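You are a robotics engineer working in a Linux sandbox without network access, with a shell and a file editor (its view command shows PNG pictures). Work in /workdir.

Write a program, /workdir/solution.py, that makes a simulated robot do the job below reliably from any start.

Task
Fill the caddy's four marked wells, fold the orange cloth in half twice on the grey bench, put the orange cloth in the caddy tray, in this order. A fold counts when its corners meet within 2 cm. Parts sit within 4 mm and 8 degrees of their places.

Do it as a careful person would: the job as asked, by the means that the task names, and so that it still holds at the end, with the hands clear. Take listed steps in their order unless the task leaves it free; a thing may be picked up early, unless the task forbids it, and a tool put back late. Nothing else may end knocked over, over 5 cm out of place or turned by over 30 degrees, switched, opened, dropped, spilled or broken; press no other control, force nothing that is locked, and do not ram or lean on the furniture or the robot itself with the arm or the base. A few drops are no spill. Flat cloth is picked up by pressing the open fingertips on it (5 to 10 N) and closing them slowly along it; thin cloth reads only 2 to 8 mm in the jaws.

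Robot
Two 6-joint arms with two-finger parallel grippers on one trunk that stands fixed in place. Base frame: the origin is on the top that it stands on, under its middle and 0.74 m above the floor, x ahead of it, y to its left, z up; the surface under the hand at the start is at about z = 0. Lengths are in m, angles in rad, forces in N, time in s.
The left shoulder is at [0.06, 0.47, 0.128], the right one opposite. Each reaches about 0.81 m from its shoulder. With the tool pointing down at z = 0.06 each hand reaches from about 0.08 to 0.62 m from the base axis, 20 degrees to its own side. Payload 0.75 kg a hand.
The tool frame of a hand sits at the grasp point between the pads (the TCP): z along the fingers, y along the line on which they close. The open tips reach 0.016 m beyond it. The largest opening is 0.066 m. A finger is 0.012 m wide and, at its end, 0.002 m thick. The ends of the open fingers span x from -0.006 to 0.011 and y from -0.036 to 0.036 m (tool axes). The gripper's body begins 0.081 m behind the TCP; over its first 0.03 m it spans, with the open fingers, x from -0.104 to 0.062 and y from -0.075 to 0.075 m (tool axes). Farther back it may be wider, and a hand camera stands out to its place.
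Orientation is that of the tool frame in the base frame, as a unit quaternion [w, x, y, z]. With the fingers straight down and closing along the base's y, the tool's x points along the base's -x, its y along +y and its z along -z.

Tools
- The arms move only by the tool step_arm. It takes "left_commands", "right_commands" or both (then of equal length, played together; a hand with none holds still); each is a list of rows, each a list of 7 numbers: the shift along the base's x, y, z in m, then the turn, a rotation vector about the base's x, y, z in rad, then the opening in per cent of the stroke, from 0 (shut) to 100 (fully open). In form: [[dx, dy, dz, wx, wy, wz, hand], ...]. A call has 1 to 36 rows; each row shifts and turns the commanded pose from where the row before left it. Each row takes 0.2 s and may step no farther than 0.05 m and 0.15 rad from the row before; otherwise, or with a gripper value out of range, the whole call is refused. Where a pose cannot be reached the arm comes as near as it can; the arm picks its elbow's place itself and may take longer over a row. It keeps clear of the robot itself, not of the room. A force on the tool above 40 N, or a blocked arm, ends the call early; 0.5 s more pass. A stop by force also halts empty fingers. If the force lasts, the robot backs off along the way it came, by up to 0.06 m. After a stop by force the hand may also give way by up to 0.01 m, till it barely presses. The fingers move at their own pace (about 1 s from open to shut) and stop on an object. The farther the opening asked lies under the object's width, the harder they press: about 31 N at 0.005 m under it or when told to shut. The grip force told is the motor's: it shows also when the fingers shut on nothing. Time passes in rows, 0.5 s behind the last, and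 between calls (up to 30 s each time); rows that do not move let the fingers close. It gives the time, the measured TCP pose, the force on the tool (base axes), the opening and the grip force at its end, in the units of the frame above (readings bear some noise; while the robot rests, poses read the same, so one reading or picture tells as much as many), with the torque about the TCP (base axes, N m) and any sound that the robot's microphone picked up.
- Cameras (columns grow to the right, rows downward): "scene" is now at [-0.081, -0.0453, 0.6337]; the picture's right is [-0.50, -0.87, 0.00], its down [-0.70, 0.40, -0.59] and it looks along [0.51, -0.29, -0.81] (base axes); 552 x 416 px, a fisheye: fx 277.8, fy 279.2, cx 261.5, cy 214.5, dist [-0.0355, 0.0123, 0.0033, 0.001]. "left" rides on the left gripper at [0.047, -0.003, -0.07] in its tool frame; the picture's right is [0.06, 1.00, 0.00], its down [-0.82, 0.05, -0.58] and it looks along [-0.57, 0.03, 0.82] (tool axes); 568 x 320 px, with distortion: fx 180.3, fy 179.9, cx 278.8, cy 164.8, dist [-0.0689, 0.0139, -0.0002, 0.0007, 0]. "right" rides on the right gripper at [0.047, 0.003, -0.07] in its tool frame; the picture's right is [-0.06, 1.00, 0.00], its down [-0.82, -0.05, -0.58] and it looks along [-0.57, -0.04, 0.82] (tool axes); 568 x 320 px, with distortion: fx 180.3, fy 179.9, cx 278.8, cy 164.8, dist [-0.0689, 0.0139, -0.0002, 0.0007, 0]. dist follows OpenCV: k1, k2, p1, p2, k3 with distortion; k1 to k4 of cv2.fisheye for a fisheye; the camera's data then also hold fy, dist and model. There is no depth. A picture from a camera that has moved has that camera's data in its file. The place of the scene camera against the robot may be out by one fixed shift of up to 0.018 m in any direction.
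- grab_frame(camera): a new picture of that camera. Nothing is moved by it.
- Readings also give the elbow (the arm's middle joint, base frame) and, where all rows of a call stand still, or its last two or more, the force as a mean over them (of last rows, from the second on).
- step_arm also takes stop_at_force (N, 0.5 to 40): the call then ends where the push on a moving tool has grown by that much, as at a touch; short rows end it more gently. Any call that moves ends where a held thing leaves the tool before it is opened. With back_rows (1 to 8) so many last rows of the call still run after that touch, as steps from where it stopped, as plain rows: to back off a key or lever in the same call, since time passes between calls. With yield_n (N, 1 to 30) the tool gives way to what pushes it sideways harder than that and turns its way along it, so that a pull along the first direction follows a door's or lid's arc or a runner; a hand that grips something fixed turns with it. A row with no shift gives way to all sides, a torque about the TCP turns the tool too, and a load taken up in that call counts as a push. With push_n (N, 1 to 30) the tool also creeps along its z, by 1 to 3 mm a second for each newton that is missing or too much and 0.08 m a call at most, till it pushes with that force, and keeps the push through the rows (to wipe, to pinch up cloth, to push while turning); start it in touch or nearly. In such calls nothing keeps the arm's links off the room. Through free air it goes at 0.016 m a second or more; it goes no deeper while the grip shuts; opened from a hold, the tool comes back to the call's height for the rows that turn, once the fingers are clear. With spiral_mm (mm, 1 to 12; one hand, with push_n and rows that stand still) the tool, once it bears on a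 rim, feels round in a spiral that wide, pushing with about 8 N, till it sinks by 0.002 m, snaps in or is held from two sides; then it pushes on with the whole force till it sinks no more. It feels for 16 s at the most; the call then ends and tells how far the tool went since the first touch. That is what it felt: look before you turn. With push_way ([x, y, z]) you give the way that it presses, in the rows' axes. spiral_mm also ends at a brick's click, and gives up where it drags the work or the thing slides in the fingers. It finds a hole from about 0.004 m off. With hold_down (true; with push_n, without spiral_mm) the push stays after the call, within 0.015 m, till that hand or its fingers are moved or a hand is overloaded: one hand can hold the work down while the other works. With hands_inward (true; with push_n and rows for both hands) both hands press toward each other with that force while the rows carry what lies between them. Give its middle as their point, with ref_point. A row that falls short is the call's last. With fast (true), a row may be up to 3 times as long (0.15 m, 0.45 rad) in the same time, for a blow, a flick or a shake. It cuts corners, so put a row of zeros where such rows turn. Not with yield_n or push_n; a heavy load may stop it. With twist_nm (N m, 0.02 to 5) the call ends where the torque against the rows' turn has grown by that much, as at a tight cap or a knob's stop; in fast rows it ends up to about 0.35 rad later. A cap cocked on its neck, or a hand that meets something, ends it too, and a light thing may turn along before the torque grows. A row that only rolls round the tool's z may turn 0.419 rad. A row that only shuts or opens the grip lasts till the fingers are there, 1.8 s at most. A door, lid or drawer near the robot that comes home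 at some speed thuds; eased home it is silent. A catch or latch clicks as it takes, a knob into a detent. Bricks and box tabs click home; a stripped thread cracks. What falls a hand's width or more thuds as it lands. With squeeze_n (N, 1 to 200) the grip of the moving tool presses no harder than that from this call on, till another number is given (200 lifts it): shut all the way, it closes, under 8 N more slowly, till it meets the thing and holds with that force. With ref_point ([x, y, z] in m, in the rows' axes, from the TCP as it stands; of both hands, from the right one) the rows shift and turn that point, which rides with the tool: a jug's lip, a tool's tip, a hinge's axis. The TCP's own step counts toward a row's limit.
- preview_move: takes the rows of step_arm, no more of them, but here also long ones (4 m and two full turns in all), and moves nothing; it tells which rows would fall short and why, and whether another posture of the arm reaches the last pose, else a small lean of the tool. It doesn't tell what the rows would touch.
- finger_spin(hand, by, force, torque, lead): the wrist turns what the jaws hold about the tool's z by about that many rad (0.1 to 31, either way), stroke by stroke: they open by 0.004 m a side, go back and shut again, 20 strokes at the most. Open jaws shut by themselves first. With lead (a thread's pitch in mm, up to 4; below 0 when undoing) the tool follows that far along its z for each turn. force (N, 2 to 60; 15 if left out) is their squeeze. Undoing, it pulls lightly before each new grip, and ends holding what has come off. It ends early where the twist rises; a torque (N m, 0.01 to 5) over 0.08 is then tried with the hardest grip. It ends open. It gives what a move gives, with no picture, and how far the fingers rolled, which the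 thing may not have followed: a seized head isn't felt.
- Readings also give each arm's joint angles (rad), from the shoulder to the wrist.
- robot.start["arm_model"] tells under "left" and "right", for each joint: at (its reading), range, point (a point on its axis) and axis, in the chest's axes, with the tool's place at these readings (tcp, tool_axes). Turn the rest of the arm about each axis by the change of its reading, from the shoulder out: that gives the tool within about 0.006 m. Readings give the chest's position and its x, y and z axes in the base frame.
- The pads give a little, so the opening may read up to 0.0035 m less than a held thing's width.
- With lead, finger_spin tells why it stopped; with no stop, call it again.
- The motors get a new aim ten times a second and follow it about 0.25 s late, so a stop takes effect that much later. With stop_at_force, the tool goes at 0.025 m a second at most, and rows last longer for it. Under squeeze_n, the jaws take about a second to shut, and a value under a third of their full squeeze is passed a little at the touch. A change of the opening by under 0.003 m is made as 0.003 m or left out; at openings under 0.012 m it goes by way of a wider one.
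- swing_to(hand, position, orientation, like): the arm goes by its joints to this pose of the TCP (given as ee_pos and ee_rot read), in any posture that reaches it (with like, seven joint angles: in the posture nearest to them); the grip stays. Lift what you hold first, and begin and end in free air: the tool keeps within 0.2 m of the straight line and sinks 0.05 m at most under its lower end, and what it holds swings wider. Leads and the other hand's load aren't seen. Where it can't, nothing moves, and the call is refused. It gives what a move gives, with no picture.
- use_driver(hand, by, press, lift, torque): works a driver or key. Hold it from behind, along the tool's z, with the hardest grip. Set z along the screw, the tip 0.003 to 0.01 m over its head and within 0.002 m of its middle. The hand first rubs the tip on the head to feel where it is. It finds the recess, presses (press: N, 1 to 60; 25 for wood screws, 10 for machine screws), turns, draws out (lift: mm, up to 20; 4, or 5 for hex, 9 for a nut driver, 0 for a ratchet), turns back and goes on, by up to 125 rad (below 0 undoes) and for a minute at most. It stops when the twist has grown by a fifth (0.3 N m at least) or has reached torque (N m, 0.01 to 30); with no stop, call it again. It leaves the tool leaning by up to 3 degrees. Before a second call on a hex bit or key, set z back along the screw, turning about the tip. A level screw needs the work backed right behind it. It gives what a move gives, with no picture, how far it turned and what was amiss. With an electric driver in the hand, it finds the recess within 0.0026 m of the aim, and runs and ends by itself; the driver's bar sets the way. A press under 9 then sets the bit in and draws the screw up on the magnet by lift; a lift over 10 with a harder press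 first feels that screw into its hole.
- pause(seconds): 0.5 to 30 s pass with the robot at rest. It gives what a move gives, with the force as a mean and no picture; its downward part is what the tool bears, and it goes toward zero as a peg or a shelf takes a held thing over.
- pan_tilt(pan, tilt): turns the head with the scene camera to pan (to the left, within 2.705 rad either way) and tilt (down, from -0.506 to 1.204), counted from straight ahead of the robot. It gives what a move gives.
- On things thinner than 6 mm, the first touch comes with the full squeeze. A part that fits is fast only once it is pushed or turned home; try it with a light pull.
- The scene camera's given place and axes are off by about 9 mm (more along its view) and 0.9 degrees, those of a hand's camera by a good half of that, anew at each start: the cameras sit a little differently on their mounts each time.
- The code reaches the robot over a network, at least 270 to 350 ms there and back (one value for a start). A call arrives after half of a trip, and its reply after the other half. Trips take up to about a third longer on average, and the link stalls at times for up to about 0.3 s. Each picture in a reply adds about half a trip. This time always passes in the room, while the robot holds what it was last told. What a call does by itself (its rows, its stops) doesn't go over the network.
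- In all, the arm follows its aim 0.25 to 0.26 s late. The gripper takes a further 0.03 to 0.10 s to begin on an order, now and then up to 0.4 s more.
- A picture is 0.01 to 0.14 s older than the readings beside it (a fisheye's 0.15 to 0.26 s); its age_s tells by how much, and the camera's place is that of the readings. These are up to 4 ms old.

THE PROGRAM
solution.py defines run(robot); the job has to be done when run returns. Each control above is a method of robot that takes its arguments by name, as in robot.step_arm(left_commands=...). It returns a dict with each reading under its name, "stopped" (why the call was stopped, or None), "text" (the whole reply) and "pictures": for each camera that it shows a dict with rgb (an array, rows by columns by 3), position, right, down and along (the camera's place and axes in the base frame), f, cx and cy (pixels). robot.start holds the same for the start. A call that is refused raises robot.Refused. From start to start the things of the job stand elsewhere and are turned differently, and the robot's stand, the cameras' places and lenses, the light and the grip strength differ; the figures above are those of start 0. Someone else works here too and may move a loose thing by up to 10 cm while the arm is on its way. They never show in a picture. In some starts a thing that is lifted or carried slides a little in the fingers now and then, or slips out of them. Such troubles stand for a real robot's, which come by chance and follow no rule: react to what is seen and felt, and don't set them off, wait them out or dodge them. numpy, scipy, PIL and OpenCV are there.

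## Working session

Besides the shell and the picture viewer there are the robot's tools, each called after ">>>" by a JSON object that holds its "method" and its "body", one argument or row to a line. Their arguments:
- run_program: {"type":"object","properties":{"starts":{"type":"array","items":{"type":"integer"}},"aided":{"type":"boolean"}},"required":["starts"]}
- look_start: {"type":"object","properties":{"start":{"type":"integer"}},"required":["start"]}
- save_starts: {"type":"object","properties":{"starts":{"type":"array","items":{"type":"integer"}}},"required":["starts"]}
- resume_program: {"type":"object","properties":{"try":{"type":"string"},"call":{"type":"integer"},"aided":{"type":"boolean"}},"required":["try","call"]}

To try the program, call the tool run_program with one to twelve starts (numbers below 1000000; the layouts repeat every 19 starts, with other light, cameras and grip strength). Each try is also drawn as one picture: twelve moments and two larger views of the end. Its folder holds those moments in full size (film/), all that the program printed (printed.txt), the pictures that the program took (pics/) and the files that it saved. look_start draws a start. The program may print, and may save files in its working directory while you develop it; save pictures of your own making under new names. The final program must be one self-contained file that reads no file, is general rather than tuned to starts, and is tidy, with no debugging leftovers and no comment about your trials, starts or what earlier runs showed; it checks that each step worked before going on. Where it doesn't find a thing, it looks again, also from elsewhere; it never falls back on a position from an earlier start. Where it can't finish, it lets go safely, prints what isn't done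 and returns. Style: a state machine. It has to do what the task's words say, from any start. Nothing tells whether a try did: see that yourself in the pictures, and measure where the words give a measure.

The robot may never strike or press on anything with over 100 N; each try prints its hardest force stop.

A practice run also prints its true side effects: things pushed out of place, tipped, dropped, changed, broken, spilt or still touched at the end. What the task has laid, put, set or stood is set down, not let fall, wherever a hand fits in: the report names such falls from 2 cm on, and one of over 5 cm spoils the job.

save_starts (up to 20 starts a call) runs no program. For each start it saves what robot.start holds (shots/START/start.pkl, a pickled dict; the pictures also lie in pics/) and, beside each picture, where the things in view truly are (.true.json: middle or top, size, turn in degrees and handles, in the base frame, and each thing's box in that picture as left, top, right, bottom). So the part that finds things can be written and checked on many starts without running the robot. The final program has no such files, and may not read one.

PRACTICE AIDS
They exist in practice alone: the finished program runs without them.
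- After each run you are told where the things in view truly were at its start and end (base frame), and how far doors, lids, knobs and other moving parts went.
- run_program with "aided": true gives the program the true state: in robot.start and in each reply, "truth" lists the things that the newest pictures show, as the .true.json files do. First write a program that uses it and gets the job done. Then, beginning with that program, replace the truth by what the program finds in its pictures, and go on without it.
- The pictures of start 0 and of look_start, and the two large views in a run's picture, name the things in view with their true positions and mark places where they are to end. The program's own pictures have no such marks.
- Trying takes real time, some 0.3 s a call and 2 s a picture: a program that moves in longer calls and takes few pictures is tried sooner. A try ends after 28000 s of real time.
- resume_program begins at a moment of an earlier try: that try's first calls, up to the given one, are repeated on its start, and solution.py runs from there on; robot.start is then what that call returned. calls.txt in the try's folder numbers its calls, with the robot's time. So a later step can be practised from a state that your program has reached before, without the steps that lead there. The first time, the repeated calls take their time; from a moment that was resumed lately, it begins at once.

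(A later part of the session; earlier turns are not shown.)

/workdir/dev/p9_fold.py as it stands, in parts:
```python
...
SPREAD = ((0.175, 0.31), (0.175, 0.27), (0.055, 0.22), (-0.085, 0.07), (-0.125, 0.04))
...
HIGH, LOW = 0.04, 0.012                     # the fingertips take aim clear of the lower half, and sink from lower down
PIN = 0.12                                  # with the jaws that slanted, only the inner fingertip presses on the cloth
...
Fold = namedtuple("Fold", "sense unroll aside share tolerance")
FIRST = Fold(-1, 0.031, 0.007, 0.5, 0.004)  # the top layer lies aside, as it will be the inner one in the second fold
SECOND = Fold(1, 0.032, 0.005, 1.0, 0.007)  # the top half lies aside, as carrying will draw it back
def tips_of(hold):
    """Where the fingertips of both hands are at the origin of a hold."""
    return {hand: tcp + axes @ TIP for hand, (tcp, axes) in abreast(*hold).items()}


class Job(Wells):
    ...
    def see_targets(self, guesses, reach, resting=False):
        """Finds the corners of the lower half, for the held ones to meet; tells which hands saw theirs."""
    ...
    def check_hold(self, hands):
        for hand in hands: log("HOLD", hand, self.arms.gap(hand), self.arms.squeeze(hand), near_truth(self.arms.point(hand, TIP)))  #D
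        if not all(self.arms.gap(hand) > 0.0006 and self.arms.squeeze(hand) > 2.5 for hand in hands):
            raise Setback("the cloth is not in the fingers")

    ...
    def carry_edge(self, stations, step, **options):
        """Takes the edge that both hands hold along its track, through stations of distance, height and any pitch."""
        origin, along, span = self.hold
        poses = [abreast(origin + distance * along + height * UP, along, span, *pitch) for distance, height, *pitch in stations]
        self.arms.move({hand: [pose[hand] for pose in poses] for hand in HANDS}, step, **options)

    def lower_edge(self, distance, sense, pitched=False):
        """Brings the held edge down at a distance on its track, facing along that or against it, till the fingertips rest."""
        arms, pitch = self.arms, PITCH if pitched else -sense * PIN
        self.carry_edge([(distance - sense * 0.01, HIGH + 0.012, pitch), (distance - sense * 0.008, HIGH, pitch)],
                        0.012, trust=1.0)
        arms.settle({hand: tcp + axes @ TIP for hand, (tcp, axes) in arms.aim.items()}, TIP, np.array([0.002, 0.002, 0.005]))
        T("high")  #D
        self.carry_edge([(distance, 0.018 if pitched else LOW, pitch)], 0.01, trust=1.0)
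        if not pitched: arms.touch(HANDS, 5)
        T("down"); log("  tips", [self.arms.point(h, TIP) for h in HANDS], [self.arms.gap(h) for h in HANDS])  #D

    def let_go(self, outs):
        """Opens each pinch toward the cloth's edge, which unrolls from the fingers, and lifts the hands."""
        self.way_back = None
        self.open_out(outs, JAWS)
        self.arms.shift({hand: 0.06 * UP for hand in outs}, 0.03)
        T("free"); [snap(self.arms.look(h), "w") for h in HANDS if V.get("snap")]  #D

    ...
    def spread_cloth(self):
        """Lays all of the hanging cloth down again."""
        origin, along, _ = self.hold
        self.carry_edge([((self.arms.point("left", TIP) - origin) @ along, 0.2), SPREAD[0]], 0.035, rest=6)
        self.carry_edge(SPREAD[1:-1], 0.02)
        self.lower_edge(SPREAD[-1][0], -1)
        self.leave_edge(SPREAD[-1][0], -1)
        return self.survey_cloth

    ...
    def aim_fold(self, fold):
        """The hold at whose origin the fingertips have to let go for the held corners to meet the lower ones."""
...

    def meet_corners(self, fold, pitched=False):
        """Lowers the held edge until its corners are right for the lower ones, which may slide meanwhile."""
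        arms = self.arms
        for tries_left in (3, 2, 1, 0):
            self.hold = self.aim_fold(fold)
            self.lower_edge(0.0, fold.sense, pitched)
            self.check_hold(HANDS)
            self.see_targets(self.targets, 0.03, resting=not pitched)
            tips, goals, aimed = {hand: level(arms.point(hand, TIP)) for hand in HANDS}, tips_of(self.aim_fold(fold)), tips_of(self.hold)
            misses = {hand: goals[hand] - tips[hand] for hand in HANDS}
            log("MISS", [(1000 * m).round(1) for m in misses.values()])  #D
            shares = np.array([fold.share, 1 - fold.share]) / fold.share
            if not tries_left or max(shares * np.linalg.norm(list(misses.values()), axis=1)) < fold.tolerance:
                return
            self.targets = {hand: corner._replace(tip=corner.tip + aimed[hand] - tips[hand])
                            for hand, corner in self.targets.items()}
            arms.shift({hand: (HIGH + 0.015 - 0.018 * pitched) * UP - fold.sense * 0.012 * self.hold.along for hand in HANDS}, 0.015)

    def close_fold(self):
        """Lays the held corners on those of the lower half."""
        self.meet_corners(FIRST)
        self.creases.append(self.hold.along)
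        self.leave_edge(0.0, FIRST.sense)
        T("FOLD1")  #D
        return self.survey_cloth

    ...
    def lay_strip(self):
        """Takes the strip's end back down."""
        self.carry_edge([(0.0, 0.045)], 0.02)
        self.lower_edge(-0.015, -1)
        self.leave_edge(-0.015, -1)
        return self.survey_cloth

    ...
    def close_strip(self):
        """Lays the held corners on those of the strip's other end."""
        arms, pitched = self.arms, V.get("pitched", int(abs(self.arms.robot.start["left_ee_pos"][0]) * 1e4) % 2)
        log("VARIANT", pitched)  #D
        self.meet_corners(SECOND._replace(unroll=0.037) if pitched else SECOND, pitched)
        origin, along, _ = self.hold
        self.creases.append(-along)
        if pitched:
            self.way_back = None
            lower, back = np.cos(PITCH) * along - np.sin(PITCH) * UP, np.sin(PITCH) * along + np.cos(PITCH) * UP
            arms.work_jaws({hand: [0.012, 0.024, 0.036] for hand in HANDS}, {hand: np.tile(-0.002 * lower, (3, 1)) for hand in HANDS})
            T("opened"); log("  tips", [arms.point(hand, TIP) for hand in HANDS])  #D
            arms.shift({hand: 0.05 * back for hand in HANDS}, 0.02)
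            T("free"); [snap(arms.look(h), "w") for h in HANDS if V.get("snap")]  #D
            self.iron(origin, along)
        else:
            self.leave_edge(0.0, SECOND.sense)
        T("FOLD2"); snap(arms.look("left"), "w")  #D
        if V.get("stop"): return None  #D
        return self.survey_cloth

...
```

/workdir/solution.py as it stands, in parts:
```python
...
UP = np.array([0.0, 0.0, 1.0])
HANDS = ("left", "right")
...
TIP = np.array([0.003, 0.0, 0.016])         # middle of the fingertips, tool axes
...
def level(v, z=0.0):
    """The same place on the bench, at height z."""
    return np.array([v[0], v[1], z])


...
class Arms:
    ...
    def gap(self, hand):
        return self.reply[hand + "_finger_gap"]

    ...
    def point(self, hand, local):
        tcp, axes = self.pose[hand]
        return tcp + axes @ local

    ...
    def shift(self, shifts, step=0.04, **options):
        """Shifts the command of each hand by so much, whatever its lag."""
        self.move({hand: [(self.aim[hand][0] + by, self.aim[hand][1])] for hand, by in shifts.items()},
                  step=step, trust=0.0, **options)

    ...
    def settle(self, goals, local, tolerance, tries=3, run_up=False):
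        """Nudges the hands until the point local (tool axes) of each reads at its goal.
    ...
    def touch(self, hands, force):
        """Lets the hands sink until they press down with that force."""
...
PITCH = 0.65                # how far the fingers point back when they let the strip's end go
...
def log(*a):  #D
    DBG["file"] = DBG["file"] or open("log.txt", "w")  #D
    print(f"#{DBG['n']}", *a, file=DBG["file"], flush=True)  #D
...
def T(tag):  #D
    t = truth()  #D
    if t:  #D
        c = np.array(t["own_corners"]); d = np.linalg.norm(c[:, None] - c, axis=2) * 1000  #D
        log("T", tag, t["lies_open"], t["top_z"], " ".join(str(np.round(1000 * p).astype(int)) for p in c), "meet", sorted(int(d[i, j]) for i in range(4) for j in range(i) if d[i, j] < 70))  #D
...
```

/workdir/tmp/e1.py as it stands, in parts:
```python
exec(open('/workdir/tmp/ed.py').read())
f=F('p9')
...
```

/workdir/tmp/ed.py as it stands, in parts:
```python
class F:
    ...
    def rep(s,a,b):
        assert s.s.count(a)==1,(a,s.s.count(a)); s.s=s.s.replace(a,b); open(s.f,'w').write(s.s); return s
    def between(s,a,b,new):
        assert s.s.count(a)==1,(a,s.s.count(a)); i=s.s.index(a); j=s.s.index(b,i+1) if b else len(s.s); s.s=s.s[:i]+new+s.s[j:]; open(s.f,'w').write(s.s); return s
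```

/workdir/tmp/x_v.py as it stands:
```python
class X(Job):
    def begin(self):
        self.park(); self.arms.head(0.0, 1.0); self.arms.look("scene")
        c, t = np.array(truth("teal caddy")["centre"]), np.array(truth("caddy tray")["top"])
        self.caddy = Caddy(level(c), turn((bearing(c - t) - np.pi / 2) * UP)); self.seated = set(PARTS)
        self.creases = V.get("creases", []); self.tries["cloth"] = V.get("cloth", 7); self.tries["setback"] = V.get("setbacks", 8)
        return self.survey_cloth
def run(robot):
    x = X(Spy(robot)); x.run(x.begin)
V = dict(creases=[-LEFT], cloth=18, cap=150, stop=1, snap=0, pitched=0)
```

```bash
cd /workdir; cat > tmp/e80.py <<'EOF'
exec(open('/workdir/tmp/ed.py').read())
f=F('p9')
f.between('    def lower_edge(self','    def let_go(self','''    def poise_edge(self, distance, sense, pitch=None):
        """Brings the held edge over a distance on its track, facing along that or against it."""
        arms, pitch = self.arms, pitch or -sense * PIN
        self.carry_edge([(distance - sense * 0.01, HIGH + 0.012, pitch), (distance - sense * 0.008, HIGH, pitch)],
                        0.012, trust=1.0)
        arms.settle({hand: tcp + axes @ TIP for hand, (tcp, axes) in arms.aim.items()}, TIP, np.array([0.002, 0.002, 0.005]))
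        T("high"); log("  tips", [self.arms.point(h, TIP) for h in HANDS])  #D

    def lower_edge(self, distance, sense, pitch=None):
        """Lowers the poised edge till the fingertips rest."""
        self.carry_edge([(distance, 0.018 if pitch else LOW, pitch or -sense * PIN)], 0.01, trust=1.0)
        if not pitch: self.arms.touch(HANDS, 5)
        T("down"); log("  tips", [self.arms.point(h, TIP) for h in HANDS], [self.arms.gap(h) for h in HANDS])  #D

''')
f.rep('''        self.lower_edge(SPREAD[-1][0], -1)
''','''        self.poise_edge(SPREAD[-1][0], -1)
        self.lower_edge(SPREAD[-1][0], -1)
''')
f.rep('''        self.lower_edge(-0.015, -1)
''','''        self.poise_edge(-0.015, -1)
        self.lower_edge(-0.015, -1)
''')
f.between('    def meet_corners(self','    def close_fold(self','''    def take_aim(self, fold, pitch=None):
        """Poises the held edge over the corners of the lower half, which may slide meanwhile."""
        self.hold = self.aim_fold(fold)
        for _ in range(3):
            self.poise_edge(0.0, fold.sense, pitch)
            self.check_hold(HANDS)
            self.see_targets(self.targets, 0.03)
            aimed, self.hold = self.hold, self.aim_fold(fold)
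            log("AIM", (1000 * (self.hold.origin - aimed.origin)).round(1))  #D
            if np.linalg.norm(self.hold.origin - aimed.origin) < 0.008:
                break

    def meet_corners(self, fold):
        """Lowers the held edge until its corners are right for the lower ones, which may slide meanwhile."""
        arms = self.arms
        self.take_aim(fold)
        for tries_left in (2, 1, 0):
            self.lower_edge(0.0, fold.sense)
            self.check_hold(HANDS)
            self.see_targets(self.targets, 0.03, resting=True)
            tips, goals, aimed = {hand: level(arms.point(hand, TIP)) for hand in HANDS}, tips_of(self.aim_fold(fold)), tips_of(self.hold)
            misses = {hand: goals[hand] - tips[hand] for hand in HANDS}
            log("MISS", [(1000 * m).round(1) for m in misses.values()])  #D
            if not tries_left or np.linalg.norm(list(misses.values()), axis=1).max() < fold.tolerance:
                return
            self.targets = {hand: corner._replace(tip=corner.tip + aimed[hand] - tips[hand])
                            for hand, corner in self.targets.items()}
            arms.shift({hand: (HIGH + 0.015) * UP - fold.sense * 0.012 * self.hold.along for hand in HANDS}, 0.015)
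            self.hold = self.aim_fold(fold)
            self.poise_edge(0.0, fold.sense)

''')
f.rep('''        self.meet_corners(SECOND._replace(unroll=0.037) if pitched else SECOND, pitched)
''','''        self.take_aim(SECOND._replace(unroll=0.037) if pitched else SECOND, pitched * PITCH)
        self.lower_edge(0.0, SECOND.sense, pitched * PITCH)
''')
f.rep('FIRST = Fold(-1, 0.031, 0.007, 0.5, 0.004)','FIRST = Fold(-1, 0.031, 0.007, 0.5, 0.007)')
EOF
python tmp/e80.py; cat tmp/ed.py; grep -n "lower_edge\|poise_edge" dev/p9_fold.py; echo 'V = dict(cap=2100)' > tmp/x_v.py; dev/build.sh tmp/x_v.py; python -m py_compile solution.py; cat dev/build.sh
```

```text
class F:
    def __init__(s,n): s.f='/workdir/dev/'+[x for x in __import__('os').listdir('/workdir/dev') if x.startswith(n) and x.endswith('.py')][0]; s.s=open(s.f).read()
    def rep(s,a,b):
        assert s.s.count(a)==1,(a,s.s.count(a)); s.s=s.s.replace(a,b); open(s.f,'w').write(s.s); return s
    def between(s,a,b,new):
        assert s.s.count(a)==1,(a,s.s.count(a)); i=s.s.index(a); j=s.s.index(b,i+1) if b else len(s.s); s.s=s.s[:i]+new+s.s[j:]; open(s.f,'w').write(s.s); return s
235:    def poise_edge(self, distance, sense, pitch=None):
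243:    def lower_edge(self, distance, sense, pitch=None):
358:        self.poise_edge(SPREAD[-1][0], -1)
359:        self.lower_edge(SPREAD[-1][0], -1)
403:            self.poise_edge(0.0, fold.sense, pitch)
416:            self.lower_edge(0.0, fold.sense)
428:            self.poise_edge(0.0, fold.sense)
454:        self.poise_edge(-0.015, -1)
455:        self.lower_edge(-0.015, -1)
480:        self.lower_edge(0.0, SECOND.sense, pitched * PITCH)
2211 solution.py
#!/bin/bash
# build.sh [final]
cd /workdir
if [ "$1" = final ]; then for f in dev/p[1-9]_*.py; do case $f in *dbg*) continue;; esac; grep -v '  #D$' $f; [ $f != dev/p8_job.py ] && echo; done > solution.py
else for f in dev/p[1-9]_*.py $1; do cat $f; echo; done > solution.py; fi
python -c "import solution" && wc -l solution.py
```

>>> {"method": "run_program", "body": {
  "starts": [0,2,3,4,6,7,8,9,10,13,14,15],
  "aided": true
}}

```text
start 0: the program ran to its end; ended at 611 s after 341 calls; force stops 0; side effects: none; picture: runs/080_start0/film.png
truly, at the start (base frame, m): teal caddy middle [0.366, -0.29, 0.014], turned 100.0 degrees; small spray bottle middle [0.309, -0.127, 0.05], turned 103.0 degrees; lens brush middle [0.147, -0.05, 0.048], turned -56.0 degrees; swab tube middle [0.412, -0.039, 0.04], turned 85.0 degrees; air duster can middle [0.234, -0.057, 0.05], turned -129.0 degrees; orange cloth middle [0.376, 0.066, 0.02], its own corners [[0.321, 0.141, 0.009], [0.358, 0.075, 0.003], [0.33, 0.041, 0.01], [0.476, 0.121, 0.001]], 26% lying open; grey bench top [0.341, -0.125, 0.0], turned -90.0 degrees; caddy tray top [0.393, -0.285, 0.004], turned 100.0 degrees; grey panel meter middle [0.406, -0.46, 0.021], turned -90.0 degrees; white panel meter middle [0.326,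 -0.46, 0.021], turned -90.0 degrees; black panel meter middle [0.246, -0.46, 0.021], turned -90.0 degrees; red mushroom head middle [0.364, -0.538, 0.013], turned -90.0 degrees; black pointer knob middle [0.298, -0.538, 0.01], turned -90.0 degrees; yellow stop collar middle [0.441, -0.543, 0.005], turned -90.0 degrees; blue pointer knob middle [0.237, -0.538, 0.01], turned -90.0 degrees; yellow patch lead middle [0.326, 0.334, 0.003]
truly, at the end (base frame, m): teal caddy middle [0.366, -0.29, 0.014], turned 100.0 degrees; small spray bottle middle [0.283, -0.379, 0.054], turned 116.0 degrees; lens brush middle [0.273, -0.332, 0.052], turned -58.0 degrees; swab tube middle [0.266, -0.286, 0.044], turned 51.0 degrees; air duster can middle [0.257, -0.234, 0.054], turned 166.0 degrees; orange cloth middle [0.412, -0.267, 0.016], its own corners [[0.432, -0.161, 0.029], [0.45, -0.211, 0.005], [0.464, -0.263, 0.005], [0.481, -0.204, 0.034]], 28% lying open; grey bench top [0.341, -0.125, 0.0], turned -90.0 degrees; caddy tray top [0.393, -0.285, 0.004], turned 100.0 degrees; black panel meter middle [0.246, -0.46, 0.021], turned -90.0 degrees; white panel meter middle [0.326, -0.46, 0.021], turned -90.0 degrees; purple network plug middle [0.217, 0.469, 0.007], turned 0.0 degrees; blue pointer knob middle [0.237, -0.538, 0.01], turned -90.0 degrees; purple network plug middle [0.259, 0.469, 0.007], turned 0.0 degrees; black pointer knob middle [0.298, -0.538, 0.01], turned -90.0 degrees; green network plug middle [0.217, 0.551, 0.007], turned 180.0 degrees; green network plug middle [0.259, 0.551, 0.007], turned 180.0 degrees
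Not done: the cloth is not in the tray

start 2: the program ran to its end; ended at 934 s after 503 calls; force stops 1, the hardest at 40 N; side effects: none; picture: runs/080_start2/film.png
truly, at the start (base frame, m): teal caddy middle [0.348, -0.215, 0.014], turned -91.0 degrees; small spray bottle middle [0.213, 0.121, 0.05], turned -128.0 degrees; lens brush middle [0.494, -0.028, 0.048], turned 159.0 degrees; swab tube middle [0.298, -0.034, 0.04], turned 46.0 degrees; air duster can middle [0.218, -0.021, 0.05], turned -30.0 degrees; orange cloth middle [0.363, 0.215, 0.019], its own corners [[0.291, 0.273, 0.012], [0.35, 0.22, 0.001], [0.323, 0.176, 0.025], [0.419, 0.305, 0.001]], 29% lying open; grey bench top [0.341, -0.025, 0.0], turned -90.0 degrees; caddy tray top [0.321, -0.214, 0.004], turned -91.0 degrees; white panel meter middle [0.326, -0.36, 0.021], turned -90.0 degrees; black panel meter middle [0.246, -0.36, 0.021], turned -90.0 degrees; grey panel meter middle [0.406, -0.36, 0.021], turned -90.0 degrees; yellow patch lead middle [0.325, 0.434, 0.003]; red mushroom head middle [0.364, -0.438, 0.013], turned -90.0 degrees; black pointer knob middle [0.298, -0.438, 0.01], turned -90.0 degrees; purple patch lead middle [0.237, 0.434, 0.003]; blue pointer knob middle [0.237, -0.438, 0.01], turned -90.0 degrees
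truly, at the end (base frame, m): teal caddy middle [0.348, -0.215, 0.014], turned -91.0 degrees; small spray bottle middle [0.448, -0.141, 0.054], turned -133.0 degrees; lens brush middle [0.447, -0.191, 0.052], turned 159.0 degrees; swab tube middle [0.446, -0.237, 0.044], turned 26.0 degrees; air duster can middle [0.444, -0.288, 0.054], turned -44.0 degrees; orange cloth middle [0.305, -0.235, 0.011], its own corners [[0.356, -0.164, 0.005], [0.352, -0.157, 0.014], [0.373, -0.174, 0.007], [0.379, -0.202, 0.007]], 26% lying open; grey bench top [0.341, -0.025, 0.0], turned -90.0 degrees; caddy tray top [0.321, -0.214, 0.004], turned -91.0 degrees; blue pointer knob middle [0.237, -0.438, 0.01], turned -90.0 degrees; black pointer knob middle [0.298, -0.438, 0.01], turned -90.0 degrees; black panel meter middle [0.246, -0.36, 0.021], turned -90.0 degrees; purple network plug middle [0.217, 0.57, 0.007], turned 0.0 degrees; purple patch lead middle [0.237, 0.434, 0.003]; purple network plug middle [0.259, 0.57, 0.007], turned 0.0 degrees; red mushroom head middle [0.364, -0.438, 0.013], turned -90.0 degrees; white panel meter middle [0.326, -0.36, 0.021], turned -90.0 degrees
Done.

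start 3: the program ran to its end; ended at 538 s after 294 calls; force stops 0; side effects: none; picture: runs/080_start3/film.png
truly, at the start (base frame, m): teal caddy middle [0.516, -0.179, 0.014], turned 108.0 degrees; small spray bottle middle [0.201, -0.143, 0.05], turned -166.0 degrees; lens brush middle [0.18, -0.049, 0.048], turned 2.0 degrees; swab tube middle [0.533, -0.012, 0.04], turned 11.0 degrees; air duster can middle [0.358, 0.005, 0.05], turned -92.0 degrees; orange cloth middle [0.323, 0.14, 0.02], its own corners [[0.249, 0.206, 0.016], [0.293, 0.138, 0.003], [0.28, 0.088, 0.001], [0.392, 0.219, 0.001]], 27% lying open; grey bench top [0.341, -0.025, 0.0], turned -90.0 degrees; caddy tray top [0.542, -0.171, 0.004], turned 108.0 degrees; grey panel meter middle [0.406, -0.36, 0.021], turned -90.0 degrees; white panel meter middle [0.326, -0.36, 0.021], turned -90.0 degrees; black panel meter middle [0.246, -0.36, 0.021], turned -90.0 degrees; red mushroom head middle [0.364, -0.438, 0.013], turned -90.0 degrees; black pointer knob middle [0.298, -0.438, 0.01], turned -90.0 degrees; yellow stop collar middle [0.441, -0.443, 0.005], turned -90.0 degrees; blue pointer knob middle [0.237, -0.438, 0.01], turned -90.0 degrees; yellow patch lead middle [0.325, 0.434, 0.003]
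truly, at the end (base frame, m): teal caddy middle [0.516, -0.179, 0.014], turned 108.0 degrees; small spray bottle middle [0.445, -0.279, 0.054], turned -162.0 degrees; lens brush middle [0.43, -0.233, 0.052], turned 17.0 degrees; swab tube middle [0.415, -0.188, 0.044], turned 51.0 degrees; air duster can middle [0.4, -0.139, 0.054], turned -139.0 degrees; orange cloth middle [0.528, -0.194, 0.012], its own corners [[0.535, -0.092, 0.005], [0.545, -0.104, 0.01], [0.551, -0.106, 0.022], [0.498, -0.155, 0.013]], 25% lying open; grey bench top [0.341, -0.025, 0.0], turned -90.0 degrees; caddy tray top [0.542, -0.171, 0.004], turned 108.0 degrees; purple network plug middle [0.217, 0.57, 0.007], turned 0.0 degrees; purple network plug middle [0.259, 0.57, 0.007], turned 0.0 degrees; blue pointer knob middle [0.237, -0.438, 0.01], turned -90.0 degrees; purple patch lead middle [0.237, 0.434, 0.003]; black pointer knob middle [0.298, -0.438, 0.01], turned -90.0 degrees; yellow network plug middle [0.305, 0.57, 0.007], turned 0.0 degrees; black panel meter middle [0.246, -0.36, 0.021], turned -90.0 degrees; red mushroom head middle [0.364, -0.438, 0.013], turned -90.0 degrees
Done.

start 4: the program ran to its end; ended at 603 s after 341 calls; force stops 0; side effects: none; picture: runs/080_start4/film.png
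truly, at the start (base frame, m): teal caddy middle [0.451, -0.165, 0.014], turned -95.0 degrees; small spray bottle middle [0.354, 0.017, 0.05], turned -80.0 degrees; lens brush middle [0.122, 0.057, 0.048], turned -86.0 degrees; swab tube middle [0.27, -0.082, 0.04], turned 108.0 degrees; air duster can middle [0.193, -0.052, 0.05], turned -31.0 degrees; orange cloth middle [0.366, 0.173, 0.019], its own corners [[0.302, 0.259, 0.037], [0.348, 0.176, 0.001], [0.317, 0.125, 0.022], [0.415, 0.273, 0.001]], 30% lying open; grey bench top [0.341, -0.025, 0.0], turned -90.0 degrees; caddy tray top [0.423, -0.163, 0.004], turned -95.0 degrees; white panel meter middle [0.326, -0.36, 0.021], turned -90.0 degrees; black panel meter middle [0.246, -0.36, 0.021], turned -90.0 degrees; grey panel meter middle [0.406, -0.36, 0.021], turned -90.0 degrees; yellow patch lead middle [0.326, 0.434, 0.003]; red mushroom head middle [0.364, -0.438, 0.013], turned -90.0 degrees; black pointer knob middle [0.298, -0.438, 0.01], turned -90.0 degrees; purple patch lead middle [0.238, 0.434, 0.003]; blue pointer knob middle [0.237, -0.438, 0.01], turned -90.0 degrees
truly, at the end (base frame, m): teal caddy middle [0.45, -0.165, 0.014], turned -95.0 degrees; small spray bottle middle [0.556, -0.099, 0.054], turned -102.0 degrees; lens brush middle [0.55, -0.148, 0.052], turned -148.0 degrees; swab tube middle [0.547, -0.194, 0.044], turned 54.0 degrees; air duster can middle [0.544, -0.245, 0.054], turned -43.0 degrees; orange cloth middle [0.401, -0.181, 0.012], its own corners [[0.471, -0.112, 0.02], [0.452, -0.126, 0.026], [0.459, -0.125, 0.006], [0.46, -0.11, 0.005]], 26% lying open; grey bench top [0.341, -0.025, 0.0], turned -90.0 degrees; caddy tray top [0.423, -0.163, 0.004],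 turned -95.0 degrees; blue pointer knob middle [0.237, -0.438, 0.01], turned -90.0 degrees; black pointer knob middle [0.298, -0.438, 0.01], turned -90.0 degrees; purple network plug middle [0.217, 0.569, 0.007], turned 0.0 degrees; purple network plug middle [0.259, 0.569, 0.007], turned 0.0 degrees; purple patch lead middle [0.238, 0.434, 0.003]; black panel meter middle [0.246, -0.36, 0.021], turned -90.0 degrees; yellow network plug middle [0.305, 0.569, 0.007], turned 0.0 degrees; red mushroom head middle [0.364, -0.438, 0.013], turned -90.0 degrees
Done.

start 6: the program ran to its end; ended at 772 s after 422 calls; force stops 0; side effects: none; picture: runs/080_start6/film.png
truly, at the start (base frame, m): teal caddy middle [0.351, -0.202, 0.014], turned -87.0 degrees; small spray bottle middle [0.246, 0.113, 0.05], turned -42.0 degrees; lens brush middle [0.192, -0.036, 0.048], turned 141.0 degrees; swab tube middle [0.257, 0.042, 0.04], turned 126.0 degrees; air duster can middle [0.351, -0.013, 0.05], turned -143.0 degrees; orange cloth middle [0.371, 0.163, 0.02], its own corners [[0.313, 0.24, 0.009], [0.35, 0.162, 0.001], [0.325, 0.119, 0.01], [0.447, 0.228, 0.001]], 27% lying open; grey bench top [0.341, -0.025, 0.0], turned -90.0 degrees; caddy tray top [0.323, -0.204, 0.004], turned -87.0 degrees; grey panel meter middle [0.406, -0.36, 0.021], turned -90.0 degrees; white panel meter middle [0.326, -0.36, 0.021], turned -90.0 degrees; black panel meter middle [0.246, -0.36, 0.021], turned -90.0 degrees; red mushroom head middle [0.364, -0.438, 0.013], turned -90.0 degrees; black pointer knob middle [0.298, -0.438, 0.01], turned -90.0 degrees; yellow stop collar middle [0.441, -0.443, 0.005], turned -90.0 degrees; blue pointer knob middle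 [0.237, -0.438, 0.01], turned -90.0 degrees; yellow patch lead middle [0.326, 0.434, 0.003]
truly, at the end (base frame, m): teal caddy middle [0.351, -0.202, 0.014], turned -87.0 degrees; small spray bottle middle [0.446, -0.123, 0.054], turned -83.0 degrees; lens brush middle [0.449, -0.172, 0.052], turned 140.0 degrees; swab tube middle [0.451, -0.217, 0.044], turned 114.0 degrees; air duster can middle [0.453, -0.271, 0.054], turned -139.0 degrees; orange cloth middle [0.326, -0.226, 0.011], its own corners [[0.397, -0.166, 0.013], [0.377, -0.149, 0.018], [0.385, -0.16, 0.012], [0.383, -0.174, 0.006]], 27% lying open; grey bench top [0.341, -0.025, 0.0], turned -90.0 degrees; caddy tray top [0.323, -0.204, 0.004], turned -87.0 degrees; blue pointer knob middle [0.237, -0.438, 0.01], turned -90.0 degrees; black pointer knob middle [0.298, -0.438, 0.01], turned -90.0 degrees; black panel meter middle [0.246, -0.36, 0.021], turned -90.0 degrees; purple network plug middle [0.217, 0.569, 0.007], turned 0.0 degrees; purple patch lead middle [0.238, 0.434, 0.003]; red mushroom head middle [0.364, -0.438, 0.013], turned -90.0 degrees; white panel meter middle [0.326, -0.36, 0.021], turned -90.0 degrees; purple network plug middle [0.259, 0.569, 0.007], turned 0.0 degrees
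Done.

start 7: the program ran to its end; ended at 783 s after 433 calls; force stops 2, the hardest at 40 N; side effects: none; picture: runs/080_start7/film.png
truly, at the start (base frame, m): teal caddy middle [0.529, -0.148, 0.014], turned 85.0 degrees; small spray bottle middle [0.457, 0.096, 0.05], turned 63.0 degrees; lens brush middle [0.273, -0.11, 0.048], turned 42.0 degrees; swab tube middle [0.235, -0.026, 0.04], turned -132.0 degrees; air duster can middle [0.123, -0.139, 0.05], turned 26.0 degrees; orange cloth middle [0.307, 0.12, 0.019], its own corners [[0.244, 0.206, 0.03], [0.286, 0.12, 0.001], [0.255, 0.084, 0.006], [0.375, 0.183, 0.001]], 26% lying open; grey bench top [0.341, -0.025, 0.0], turned -90.0 degrees; caddy tray top [0.557, -0.151, 0.004], turned 85.0 degrees; white panel meter middle [0.326, -0.36, 0.021], turned -90.0 degrees; black panel meter middle [0.246, -0.36, 0.021], turned -90.0 degrees; grey panel meter middle [0.406, -0.36, 0.021], turned -90.0 degrees; yellow patch lead middle [0.326, 0.434, 0.003]; purple patch lead middle [0.238, 0.434, 0.003]; black pointer knob middle [0.298, -0.438, 0.01], turned -90.0 degrees; red mushroom head middle [0.364, -0.438, 0.013], turned -90.0 degrees; blue pointer knob middle [0.237, -0.438, 0.01], turned -90.0 degrees
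truly, at the end (base frame, m): teal caddy middle [0.529, -0.148, 0.014], turned 85.0 degrees; small spray bottle middle [0.424, -0.211, 0.054], turned 41.0 degrees; lens brush middle [0.429, -0.163, 0.052], turned 48.0 degrees; swab tube middle [0.434, -0.117, 0.044], turned -123.0 degrees; air duster can middle [0.437, -0.066, 0.054], turned 6.0 degrees; orange cloth middle [0.541, -0.158, 0.01], its own corners [[0.606, -0.08, 0.01], [0.594, -0.076, 0.018], [0.584, -0.087, 0.005], [0.589, -0.105, 0.006]], 27% lying open; grey bench top [0.341, -0.025, 0.0], turned -90.0 degrees; caddy tray top [0.557, -0.151, 0.004], turned 85.0 degrees; blue pointer knob middle [0.237, -0.438, 0.01], turned -90.0 degrees; purple network plug middle [0.217, 0.569, 0.007], turned 0.0 degrees; black pointer knob middle [0.298, -0.438, 0.01], turned -90.0 degrees; purple network plug middle [0.259, 0.569, 0.007], turned 0.0 degrees; purple patch lead middle [0.238, 0.434, 0.003]; black panel meter middle [0.246, -0.36, 0.021], turned -90.0 degrees; yellow network plug middle [0.305, 0.569, 0.007], turned 0.0 degrees; red mushroom head middle [0.364, -0.438, 0.013], turned -90.0 degrees
Done.

start 8: the program ran to its end; ended at 688 s after 363 calls; force stops 0; side effects: none; picture: runs/080_start8/film.png
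truly, at the start (base frame, m): teal caddy middle [0.395, -0.206, 0.014], turned -97.0 degrees; small spray bottle middle [0.299, -0.041, 0.05], turned 88.0 degrees; lens brush middle [0.39, 0.0, 0.048], turned -51.0 degrees; swab tube middle [0.166, 0.062, 0.04], turned -85.0 degrees; air duster can middle [0.127, -0.084, 0.05], turned -85.0 degrees; orange cloth middle [0.338, 0.104, 0.019], its own corners [[0.278, 0.169, 0.011], [0.325, 0.106, 0.003], [0.297, 0.051, 0.008], [0.402, 0.195, 0.001]], 28% lying open; grey bench top [0.341, -0.025, 0.0], turned -90.0 degrees; caddy tray top [0.368, -0.203, 0.004], turned -97.0 degrees; white panel meter middle [0.326, -0.36, 0.021], turned -90.0 degrees; black panel meter middle [0.246, -0.36, 0.021], turned -90.0 degrees; grey panel meter middle [0.406, -0.36, 0.021], turned -90.0 degrees; yellow patch lead middle [0.325, 0.434, 0.003]; red mushroom head middle [0.364, -0.438, 0.013], turned -90.0 degrees; purple patch lead middle [0.237, 0.434, 0.003]; black pointer knob middle [0.298, -0.438, 0.01], turned -90.0 degrees; blue pointer knob middle [0.237, -0.438, 0.01], turned -90.0 degrees
truly, at the end (base frame, m): teal caddy middle [0.395, -0.206, 0.014], turned -97.0 degrees; small spray bottle middle [0.501, -0.146, 0.054], turned 42.0 degrees; lens brush middle [0.495, -0.194, 0.052], turned -85.0 degrees; swab tube middle [0.491, -0.238, 0.044], turned -114.0 degrees; air duster can middle [0.484, -0.291, 0.054], turned -108.0 degrees; orange cloth middle [0.354, -0.22, 0.011], its own corners [[0.42, -0.162, 0.005], [0.416, -0.238, 0.014], [0.416, -0.145, 0.008], [0.431, -0.181, 0.011]], 25% lying open; grey bench top [0.341, -0.025, 0.0], turned -90.0 degrees; caddy tray top [0.368, -0.203, 0.004],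 turned -97.0 degrees; blue pointer knob middle [0.237, -0.438, 0.01], turned -90.0 degrees; black pointer knob middle [0.298, -0.438, 0.01], turned -90.0 degrees; black panel meter middle [0.246, -0.36, 0.021], turned -90.0 degrees; purple network plug middle [0.217, 0.57, 0.007], turned 0.0 degrees; purple patch lead middle [0.237, 0.434, 0.003]; purple network plug middle [0.259, 0.57, 0.007], turned 0.0 degrees; red mushroom head middle [0.364, -0.438, 0.013], turned -90.0 degrees; white panel meter middle [0.326, -0.36, 0.021], turned -90.0 degrees
Done.

start 9: the program ran to its end; ended at 635 s after 355 calls; force stops 0; side effects: none; picture: runs/080_start9/film.png
truly, at the start (base frame, m): teal caddy middle [0.327, -0.187, 0.014], turned -86.0 degrees; small spray bottle middle [0.492, -0.134, 0.05], turned 58.0 degrees; lens brush middle [0.098, -0.083, 0.048], turned -86.0 degrees; swab tube middle [0.178, 0.065, 0.04], turned 120.0 degrees; air duster can middle [0.498, -0.023, 0.05], turned -6.0 degrees; orange cloth middle [0.371, 0.208, 0.02], its own corners [[0.322, 0.284, 0.006], [0.36, 0.205, 0.001], [0.314, 0.182, 0.006], [0.446, 0.281, 0.001]], 24% lying open; grey bench top [0.341, -0.025, 0.0], turned -90.0 degrees; caddy tray top [0.299, -0.188, 0.004], turned -86.0 degrees; white panel meter middle [0.326, -0.36, 0.021], turned -90.0 degrees; black panel meter middle [0.246, -0.36, 0.021], turned -90.0 degrees; grey panel meter middle [0.406, -0.36, 0.021], turned -90.0 degrees; red mushroom head middle [0.364, -0.438, 0.013], turned -90.0 degrees; black pointer knob middle [0.298, -0.438, 0.01], turned -90.0 degrees; blue pointer knob middle [0.237, -0.438, 0.01], turned -90.0 degrees; yellow stop collar middle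 [0.441, -0.443, 0.005], turned -90.0 degrees; yellow patch lead middle [0.326, 0.434, 0.003]
truly, at the end (base frame, m): teal caddy middle [0.327, -0.187, 0.014], turned -86.0 degrees; small spray bottle middle [0.419, -0.106, 0.054], turned 42.0 degrees; lens brush middle [0.424, -0.154, 0.052], turned -112.0 degrees; swab tube middle [0.427, -0.2, 0.044], turned 103.0 degrees; air duster can middle [0.431, -0.252, 0.054], turned 27.0 degrees; orange cloth middle [0.296, -0.205, 0.011], its own corners [[0.352, -0.125, 0.005], [0.362, -0.144, 0.014], [0.364, -0.159, 0.021], [0.363, -0.162, 0.015]], 26% lying open; grey bench top [0.341, -0.025, 0.0], turned -90.0 degrees; caddy tray top [0.299, -0.188, 0.004], turned -86.0 degrees; blue pointer knob middle [0.237, -0.438, 0.01], turned -90.0 degrees; black pointer knob middle [0.298, -0.438, 0.01], turned -90.0 degrees; black panel meter middle [0.246, -0.36, 0.021], turned -90.0 degrees; purple patch lead middle [0.238, 0.434, 0.003]; purple network plug middle [0.217, 0.569, 0.007], turned 0.0 degrees; white panel meter middle [0.326, -0.36, 0.021], turned -90.0 degrees; red mushroom head middle [0.364, -0.438, 0.013], turned -90.0 degrees; purple network plug middle [0.259, 0.569, 0.007], turned 0.0 degrees
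Done.

start 10: the program ran to its end; ended at 671 s after 366 calls; force stops 1, the hardest at 40 N; side effects: none; picture: runs/080_start10/film.png
truly, at the start (base frame, m): teal caddy middle [0.433, -0.151, 0.014], turned 77.0 degrees; small spray bottle middle [0.457, 0.091, 0.05], turned 85.0 degrees; lens brush middle [0.229, -0.024, 0.048], turned 118.0 degrees; swab tube middle [0.326, 0.013, 0.04], turned 76.0 degrees; air duster can middle [0.192, 0.044, 0.05], turned -169.0 degrees; orange cloth middle [0.395, 0.181, 0.017], its own corners [[0.3, 0.232, 0.005], [0.365, 0.179, 0.001], [0.414, 0.127, 0.039], [0.449, 0.285, 0.001]], 33% lying open; grey bench top [0.341, -0.025, 0.0], turned -90.0 degrees; caddy tray top [0.459, -0.157, 0.004], turned 77.0 degrees; white panel meter middle [0.326, -0.36, 0.021], turned -90.0 degrees; grey panel meter middle [0.406, -0.36, 0.021], turned -90.0 degrees; black panel meter middle [0.246, -0.36, 0.021], turned -90.0 degrees; red mushroom head middle [0.364, -0.438, 0.013], turned -90.0 degrees; black pointer knob middle [0.298, -0.438, 0.01], turned -90.0 degrees; blue pointer knob middle [0.237, -0.438, 0.01], turned -90.0 degrees; yellow stop collar middle [0.441, -0.443, 0.005], turned -90.0 degrees; yellow patch lead middle [0.325, 0.434, 0.003]
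truly, at the end (base frame, m): teal caddy middle [0.433, -0.151, 0.014], turned 77.0 degrees; small spray bottle middle [0.319, -0.2, 0.054], turned 59.0 degrees; lens brush middle [0.33, -0.151, 0.052], turned 99.0 degrees; swab tube middle [0.341, -0.108, 0.044], turned 125.0 degrees; air duster can middle [0.353, -0.057, 0.054], turned 170.0 degrees; orange cloth middle [0.438, -0.131, 0.017], its own corners [[0.473, -0.043, 0.033], [0.487, -0.129, 0.016], [0.489, -0.14, 0.017], [0.435, -0.01, 0.001]], 28% lying open; grey bench top [0.341, -0.025, 0.0], turned -90.0 degrees; caddy tray top [0.459, -0.157, 0.004], turned 77.0 degrees; blue pointer knob middle [0.237, -0.438, 0.01], turned -90.0 degrees; black pointer knob middle [0.298, -0.438, 0.01], turned -90.0 degrees; purple network plug middle [0.217, 0.57, 0.007], turned 0.0 degrees; purple network plug middle [0.259, 0.57, 0.007], turned 0.0 degrees; black panel meter middle [0.246, -0.36, 0.021], turned -90.0 degrees; purple patch lead middle [0.237, 0.434, 0.003]; red mushroom head middle [0.364, -0.438, 0.013], turned -90.0 degrees; yellow network plug middle [0.305, 0.57, 0.007], turned 0.0 degrees
Not done: the cloth is not in the tray

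start 13: the program ran to its end; ended at 619 s after 343 calls; force stops 0; side effects: none; picture: runs/080_start13/film.png
truly, at the start (base frame, m): teal caddy middle [0.327, -0.2, 0.014], turned -80.0 degrees; small spray bottle middle [0.532, -0.025, 0.05], turned 106.0 degrees; lens brush middle [0.347, -0.007, 0.048], turned 149.0 degrees; swab tube middle [0.129, 0.016, 0.04], turned 85.0 degrees; air duster can middle [0.246, 0.084, 0.05], turned -63.0 degrees; orange cloth middle [0.363, 0.21, 0.019], its own corners [[0.277, 0.269, 0.035], [0.343, 0.215, 0.001], [0.331, 0.155, 0.029], [0.383, 0.319, 0.001]], 29% lying open; grey bench top [0.341, -0.025, 0.0], turned -90.0 degrees; caddy tray top [0.3, -0.205, 0.004], turned -80.0 degrees; white panel meter middle [0.326, -0.36, 0.021], turned -90.0 degrees; grey panel meter middle [0.406, -0.36, 0.021], turned -90.0 degrees; black panel meter middle [0.246, -0.36, 0.021], turned -90.0 degrees; red mushroom head middle [0.364, -0.438, 0.013], turned -90.0 degrees; black pointer knob middle [0.298, -0.438, 0.01], turned -90.0 degrees; blue pointer knob middle [0.237, -0.438, 0.01], turned -90.0 degrees; yellow patch lead middle [0.326, 0.434, 0.003]; yellow stop collar middle [0.441, -0.443, 0.005], turned -90.0 degrees
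truly, at the end (base frame, m): teal caddy middle [0.327, -0.2, 0.014], turned -80.0 degrees; small spray bottle middle [0.411, -0.108, 0.054], turned 64.0 degrees; lens brush middle [0.418, -0.159, 0.052], turned -178.0 degrees; swab tube middle [0.427, -0.202, 0.044], turned 16.0 degrees; air duster can middle [0.436, -0.253, 0.054], turned -59.0 degrees; orange cloth middle [0.301, -0.225, 0.01], its own corners [[0.348, -0.148, 0.005], [0.362, -0.142, 0.012], [0.346, -0.154, 0.018], [0.349, -0.164, 0.005]], 27% lying open; grey bench top [0.341, -0.025, 0.0], turned -90.0 degrees; caddy tray top [0.3, -0.205, 0.004], turned -80.0 degrees; blue pointer knob middle [0.237, -0.438, 0.01], turned -90.0 degrees; black pointer knob middle [0.298, -0.438, 0.01], turned -90.0 degrees; black panel meter middle [0.246, -0.36, 0.021], turned -90.0 degrees; purple network plug middle [0.217, 0.569, 0.007], turned 0.0 degrees; purple patch lead middle [0.238, 0.434, 0.003]; purple network plug middle [0.259, 0.569, 0.007], turned 0.0 degrees; red mushroom head middle [0.364, -0.438, 0.013], turned -90.0 degrees; white panel meter middle [0.326, -0.36, 0.021], turned -90.0 degrees
Done.

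start 14: the program ran to its end; ended at 831 s after 420 calls; force stops 0; side effects: none; picture: runs/080_start14/film.png
truly, at the start (base frame, m): teal caddy middle [0.295, -0.151, 0.014], turned -90.0 degrees; small spray bottle middle [0.337, 0.062, 0.05], turned -97.0 degrees; lens brush middle [0.397, 0.099, 0.048], turned -120.0 degrees; swab tube middle [0.52, -0.001, 0.04], turned 117.0 degrees; air duster can middle [0.23, 0.008, 0.05], turned 141.0 degrees; orange cloth middle [0.381, 0.261, 0.02], its own corners [[0.3, 0.298, 0.019], [0.354, 0.262, 0.003], [0.353, 0.197, 0.015], [0.416, 0.362, 0.001]], 28% lying open; grey bench top [0.341, 0.025, 0.0], turned -90.0 degrees; caddy tray top [0.267, -0.151, 0.004], turned -90.0 degrees; white panel meter middle [0.326, -0.31, 0.021], turned -90.0 degrees; grey panel meter middle [0.406, -0.31, 0.021], turned -90.0 degrees; black panel meter middle [0.246, -0.31, 0.021], turned -90.0 degrees; red mushroom head middle [0.364, -0.388, 0.013], turned -90.0 degrees; black pointer knob middle [0.298, -0.388, 0.01], turned -90.0 degrees; blue pointer knob middle [0.237, -0.388, 0.01], turned -90.0 degrees; yellow stop collar middle [0.441, -0.393, 0.005], turned -90.0 degrees; yellow patch lead middle [0.326, 0.484, 0.003]
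truly, at the end (base frame, m): teal caddy middle [0.295, -0.151, 0.014], turned -90.0 degrees; small spray bottle middle [0.393, -0.076, 0.054], turned -122.0 degrees; lens brush middle [0.392, -0.126, 0.052], turned -151.0 degrees; swab tube middle [0.393, -0.171, 0.044], turned 24.0 degrees; air duster can middle [0.392, -0.223, 0.054], turned 139.0 degrees; orange cloth middle [0.27, -0.148, 0.01], its own corners [[0.33, -0.08, 0.011], [0.332, -0.079, 0.013], [0.32, -0.077, 0.012], [0.325, -0.079, 0.008]], 25% lying open; grey bench top [0.341, 0.025, 0.0], turned -90.0 degrees; caddy tray top [0.267, -0.151, 0.004], turned -90.0 degrees; purple patch lead middle [0.238, 0.484, 0.003]; blue pointer knob middle [0.237, -0.388, 0.01], turned -90.0 degrees; black pointer knob middle [0.298, -0.388, 0.01], turned -90.0 degrees; purple network plug middle [0.217, 0.619, 0.007], turned 0.0 degrees; red mushroom head middle [0.364, -0.388, 0.013], turned -90.0 degrees; yellow patch lead middle [0.326, 0.484, 0.003]; purple network plug middle [0.259, 0.619, 0.007], turned 0.0 degrees; black panel meter middle [0.246, -0.31, 0.021], turned -90.0 degrees
Done.

start 15: the program ran to its end; ended at 625 s after 335 calls; force stops 0; side effects: none; picture: runs/080_start15/film.png
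truly, at the start (base frame, m): teal caddy middle [0.395, -0.271, 0.014], turned -77.0 degrees; small spray bottle middle [0.394, -0.099, 0.05], turned 68.0 degrees; lens brush middle [0.18, -0.262, 0.048], turned 64.0 degrees; swab tube middle [0.214, -0.124, 0.04], turned 91.0 degrees; air duster can middle [0.206, -0.189, 0.05], turned 176.0 degrees; orange cloth middle [0.371, 0.09, 0.018], its own corners [[0.28, 0.131, 0.017], [0.322, 0.093, 0.001], [0.361, 0.042, 0.017], [0.425, 0.198, 0.001]], 32% lying open; grey bench top [0.341, -0.125, 0.0], turned -90.0 degrees; caddy tray top [0.368, -0.277, 0.004], turned -77.0 degrees; yellow network plug middle [0.347, 0.469, 0.007], turned 0.0 degrees; yellow network plug middle [0.305, 0.469, 0.007], turned 0.0 degrees; red network plug middle [0.347, 0.551, 0.007], turned -180.0 degrees; patch chart middle [0.615, 0.51, 0.133], turned -90.0 degrees; red network plug middle [0.305, 0.551, 0.007], turned -180.0 degrees; white panel meter middle [0.326, -0.46, 0.021], turned -90.0 degrees; purple network plug middle [0.259, 0.469, 0.007], turned 0.0 degrees; black panel meter middle [0.246, -0.46, 0.021], turned -90.0 degrees
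truly, at the end (base frame, m): teal caddy middle [0.395, -0.274, 0.014], turned -77.0 degrees; small spray bottle middle [0.475, -0.179, 0.054], turned 56.0 degrees; lens brush middle [0.485, -0.227, 0.052], turned 85.0 degrees; swab tube middle [0.496, -0.271, 0.044], turned 109.0 degrees; air duster can middle [0.508, -0.321, 0.054], turned -169.0 degrees; orange cloth middle [0.366, -0.299, 0.012], its own corners [[0.403, -0.225, 0.009], [0.383, -0.224, 0.016], [0.442, -0.275, 0.005], [0.414, -0.228, 0.02]], 24% lying open; grey bench top [0.341, -0.125, 0.0], turned -90.0 degrees; caddy tray top [0.369, -0.281, 0.004], turned -77.0 degrees; black panel meter middle [0.246, -0.46, 0.021], turned -90.0 degrees; white panel meter middle [0.326, -0.46, 0.021], turned -90.0 degrees; purple network plug middle [0.217, 0.469, 0.007], turned 0.0 degrees; purple network plug middle [0.259, 0.469, 0.007], turned 0.0 degrees; blue pointer knob middle [0.237, -0.538, 0.01], turned -90.0 degrees; green network plug middle [0.217, 0.551, 0.007], turned 180.0 degrees; black pointer knob middle [0.298, -0.538, 0.01], turned -90.0 degrees; green network plug middle [0.259, 0.551, 0.007], turned 180.0 degrees
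Done.
```

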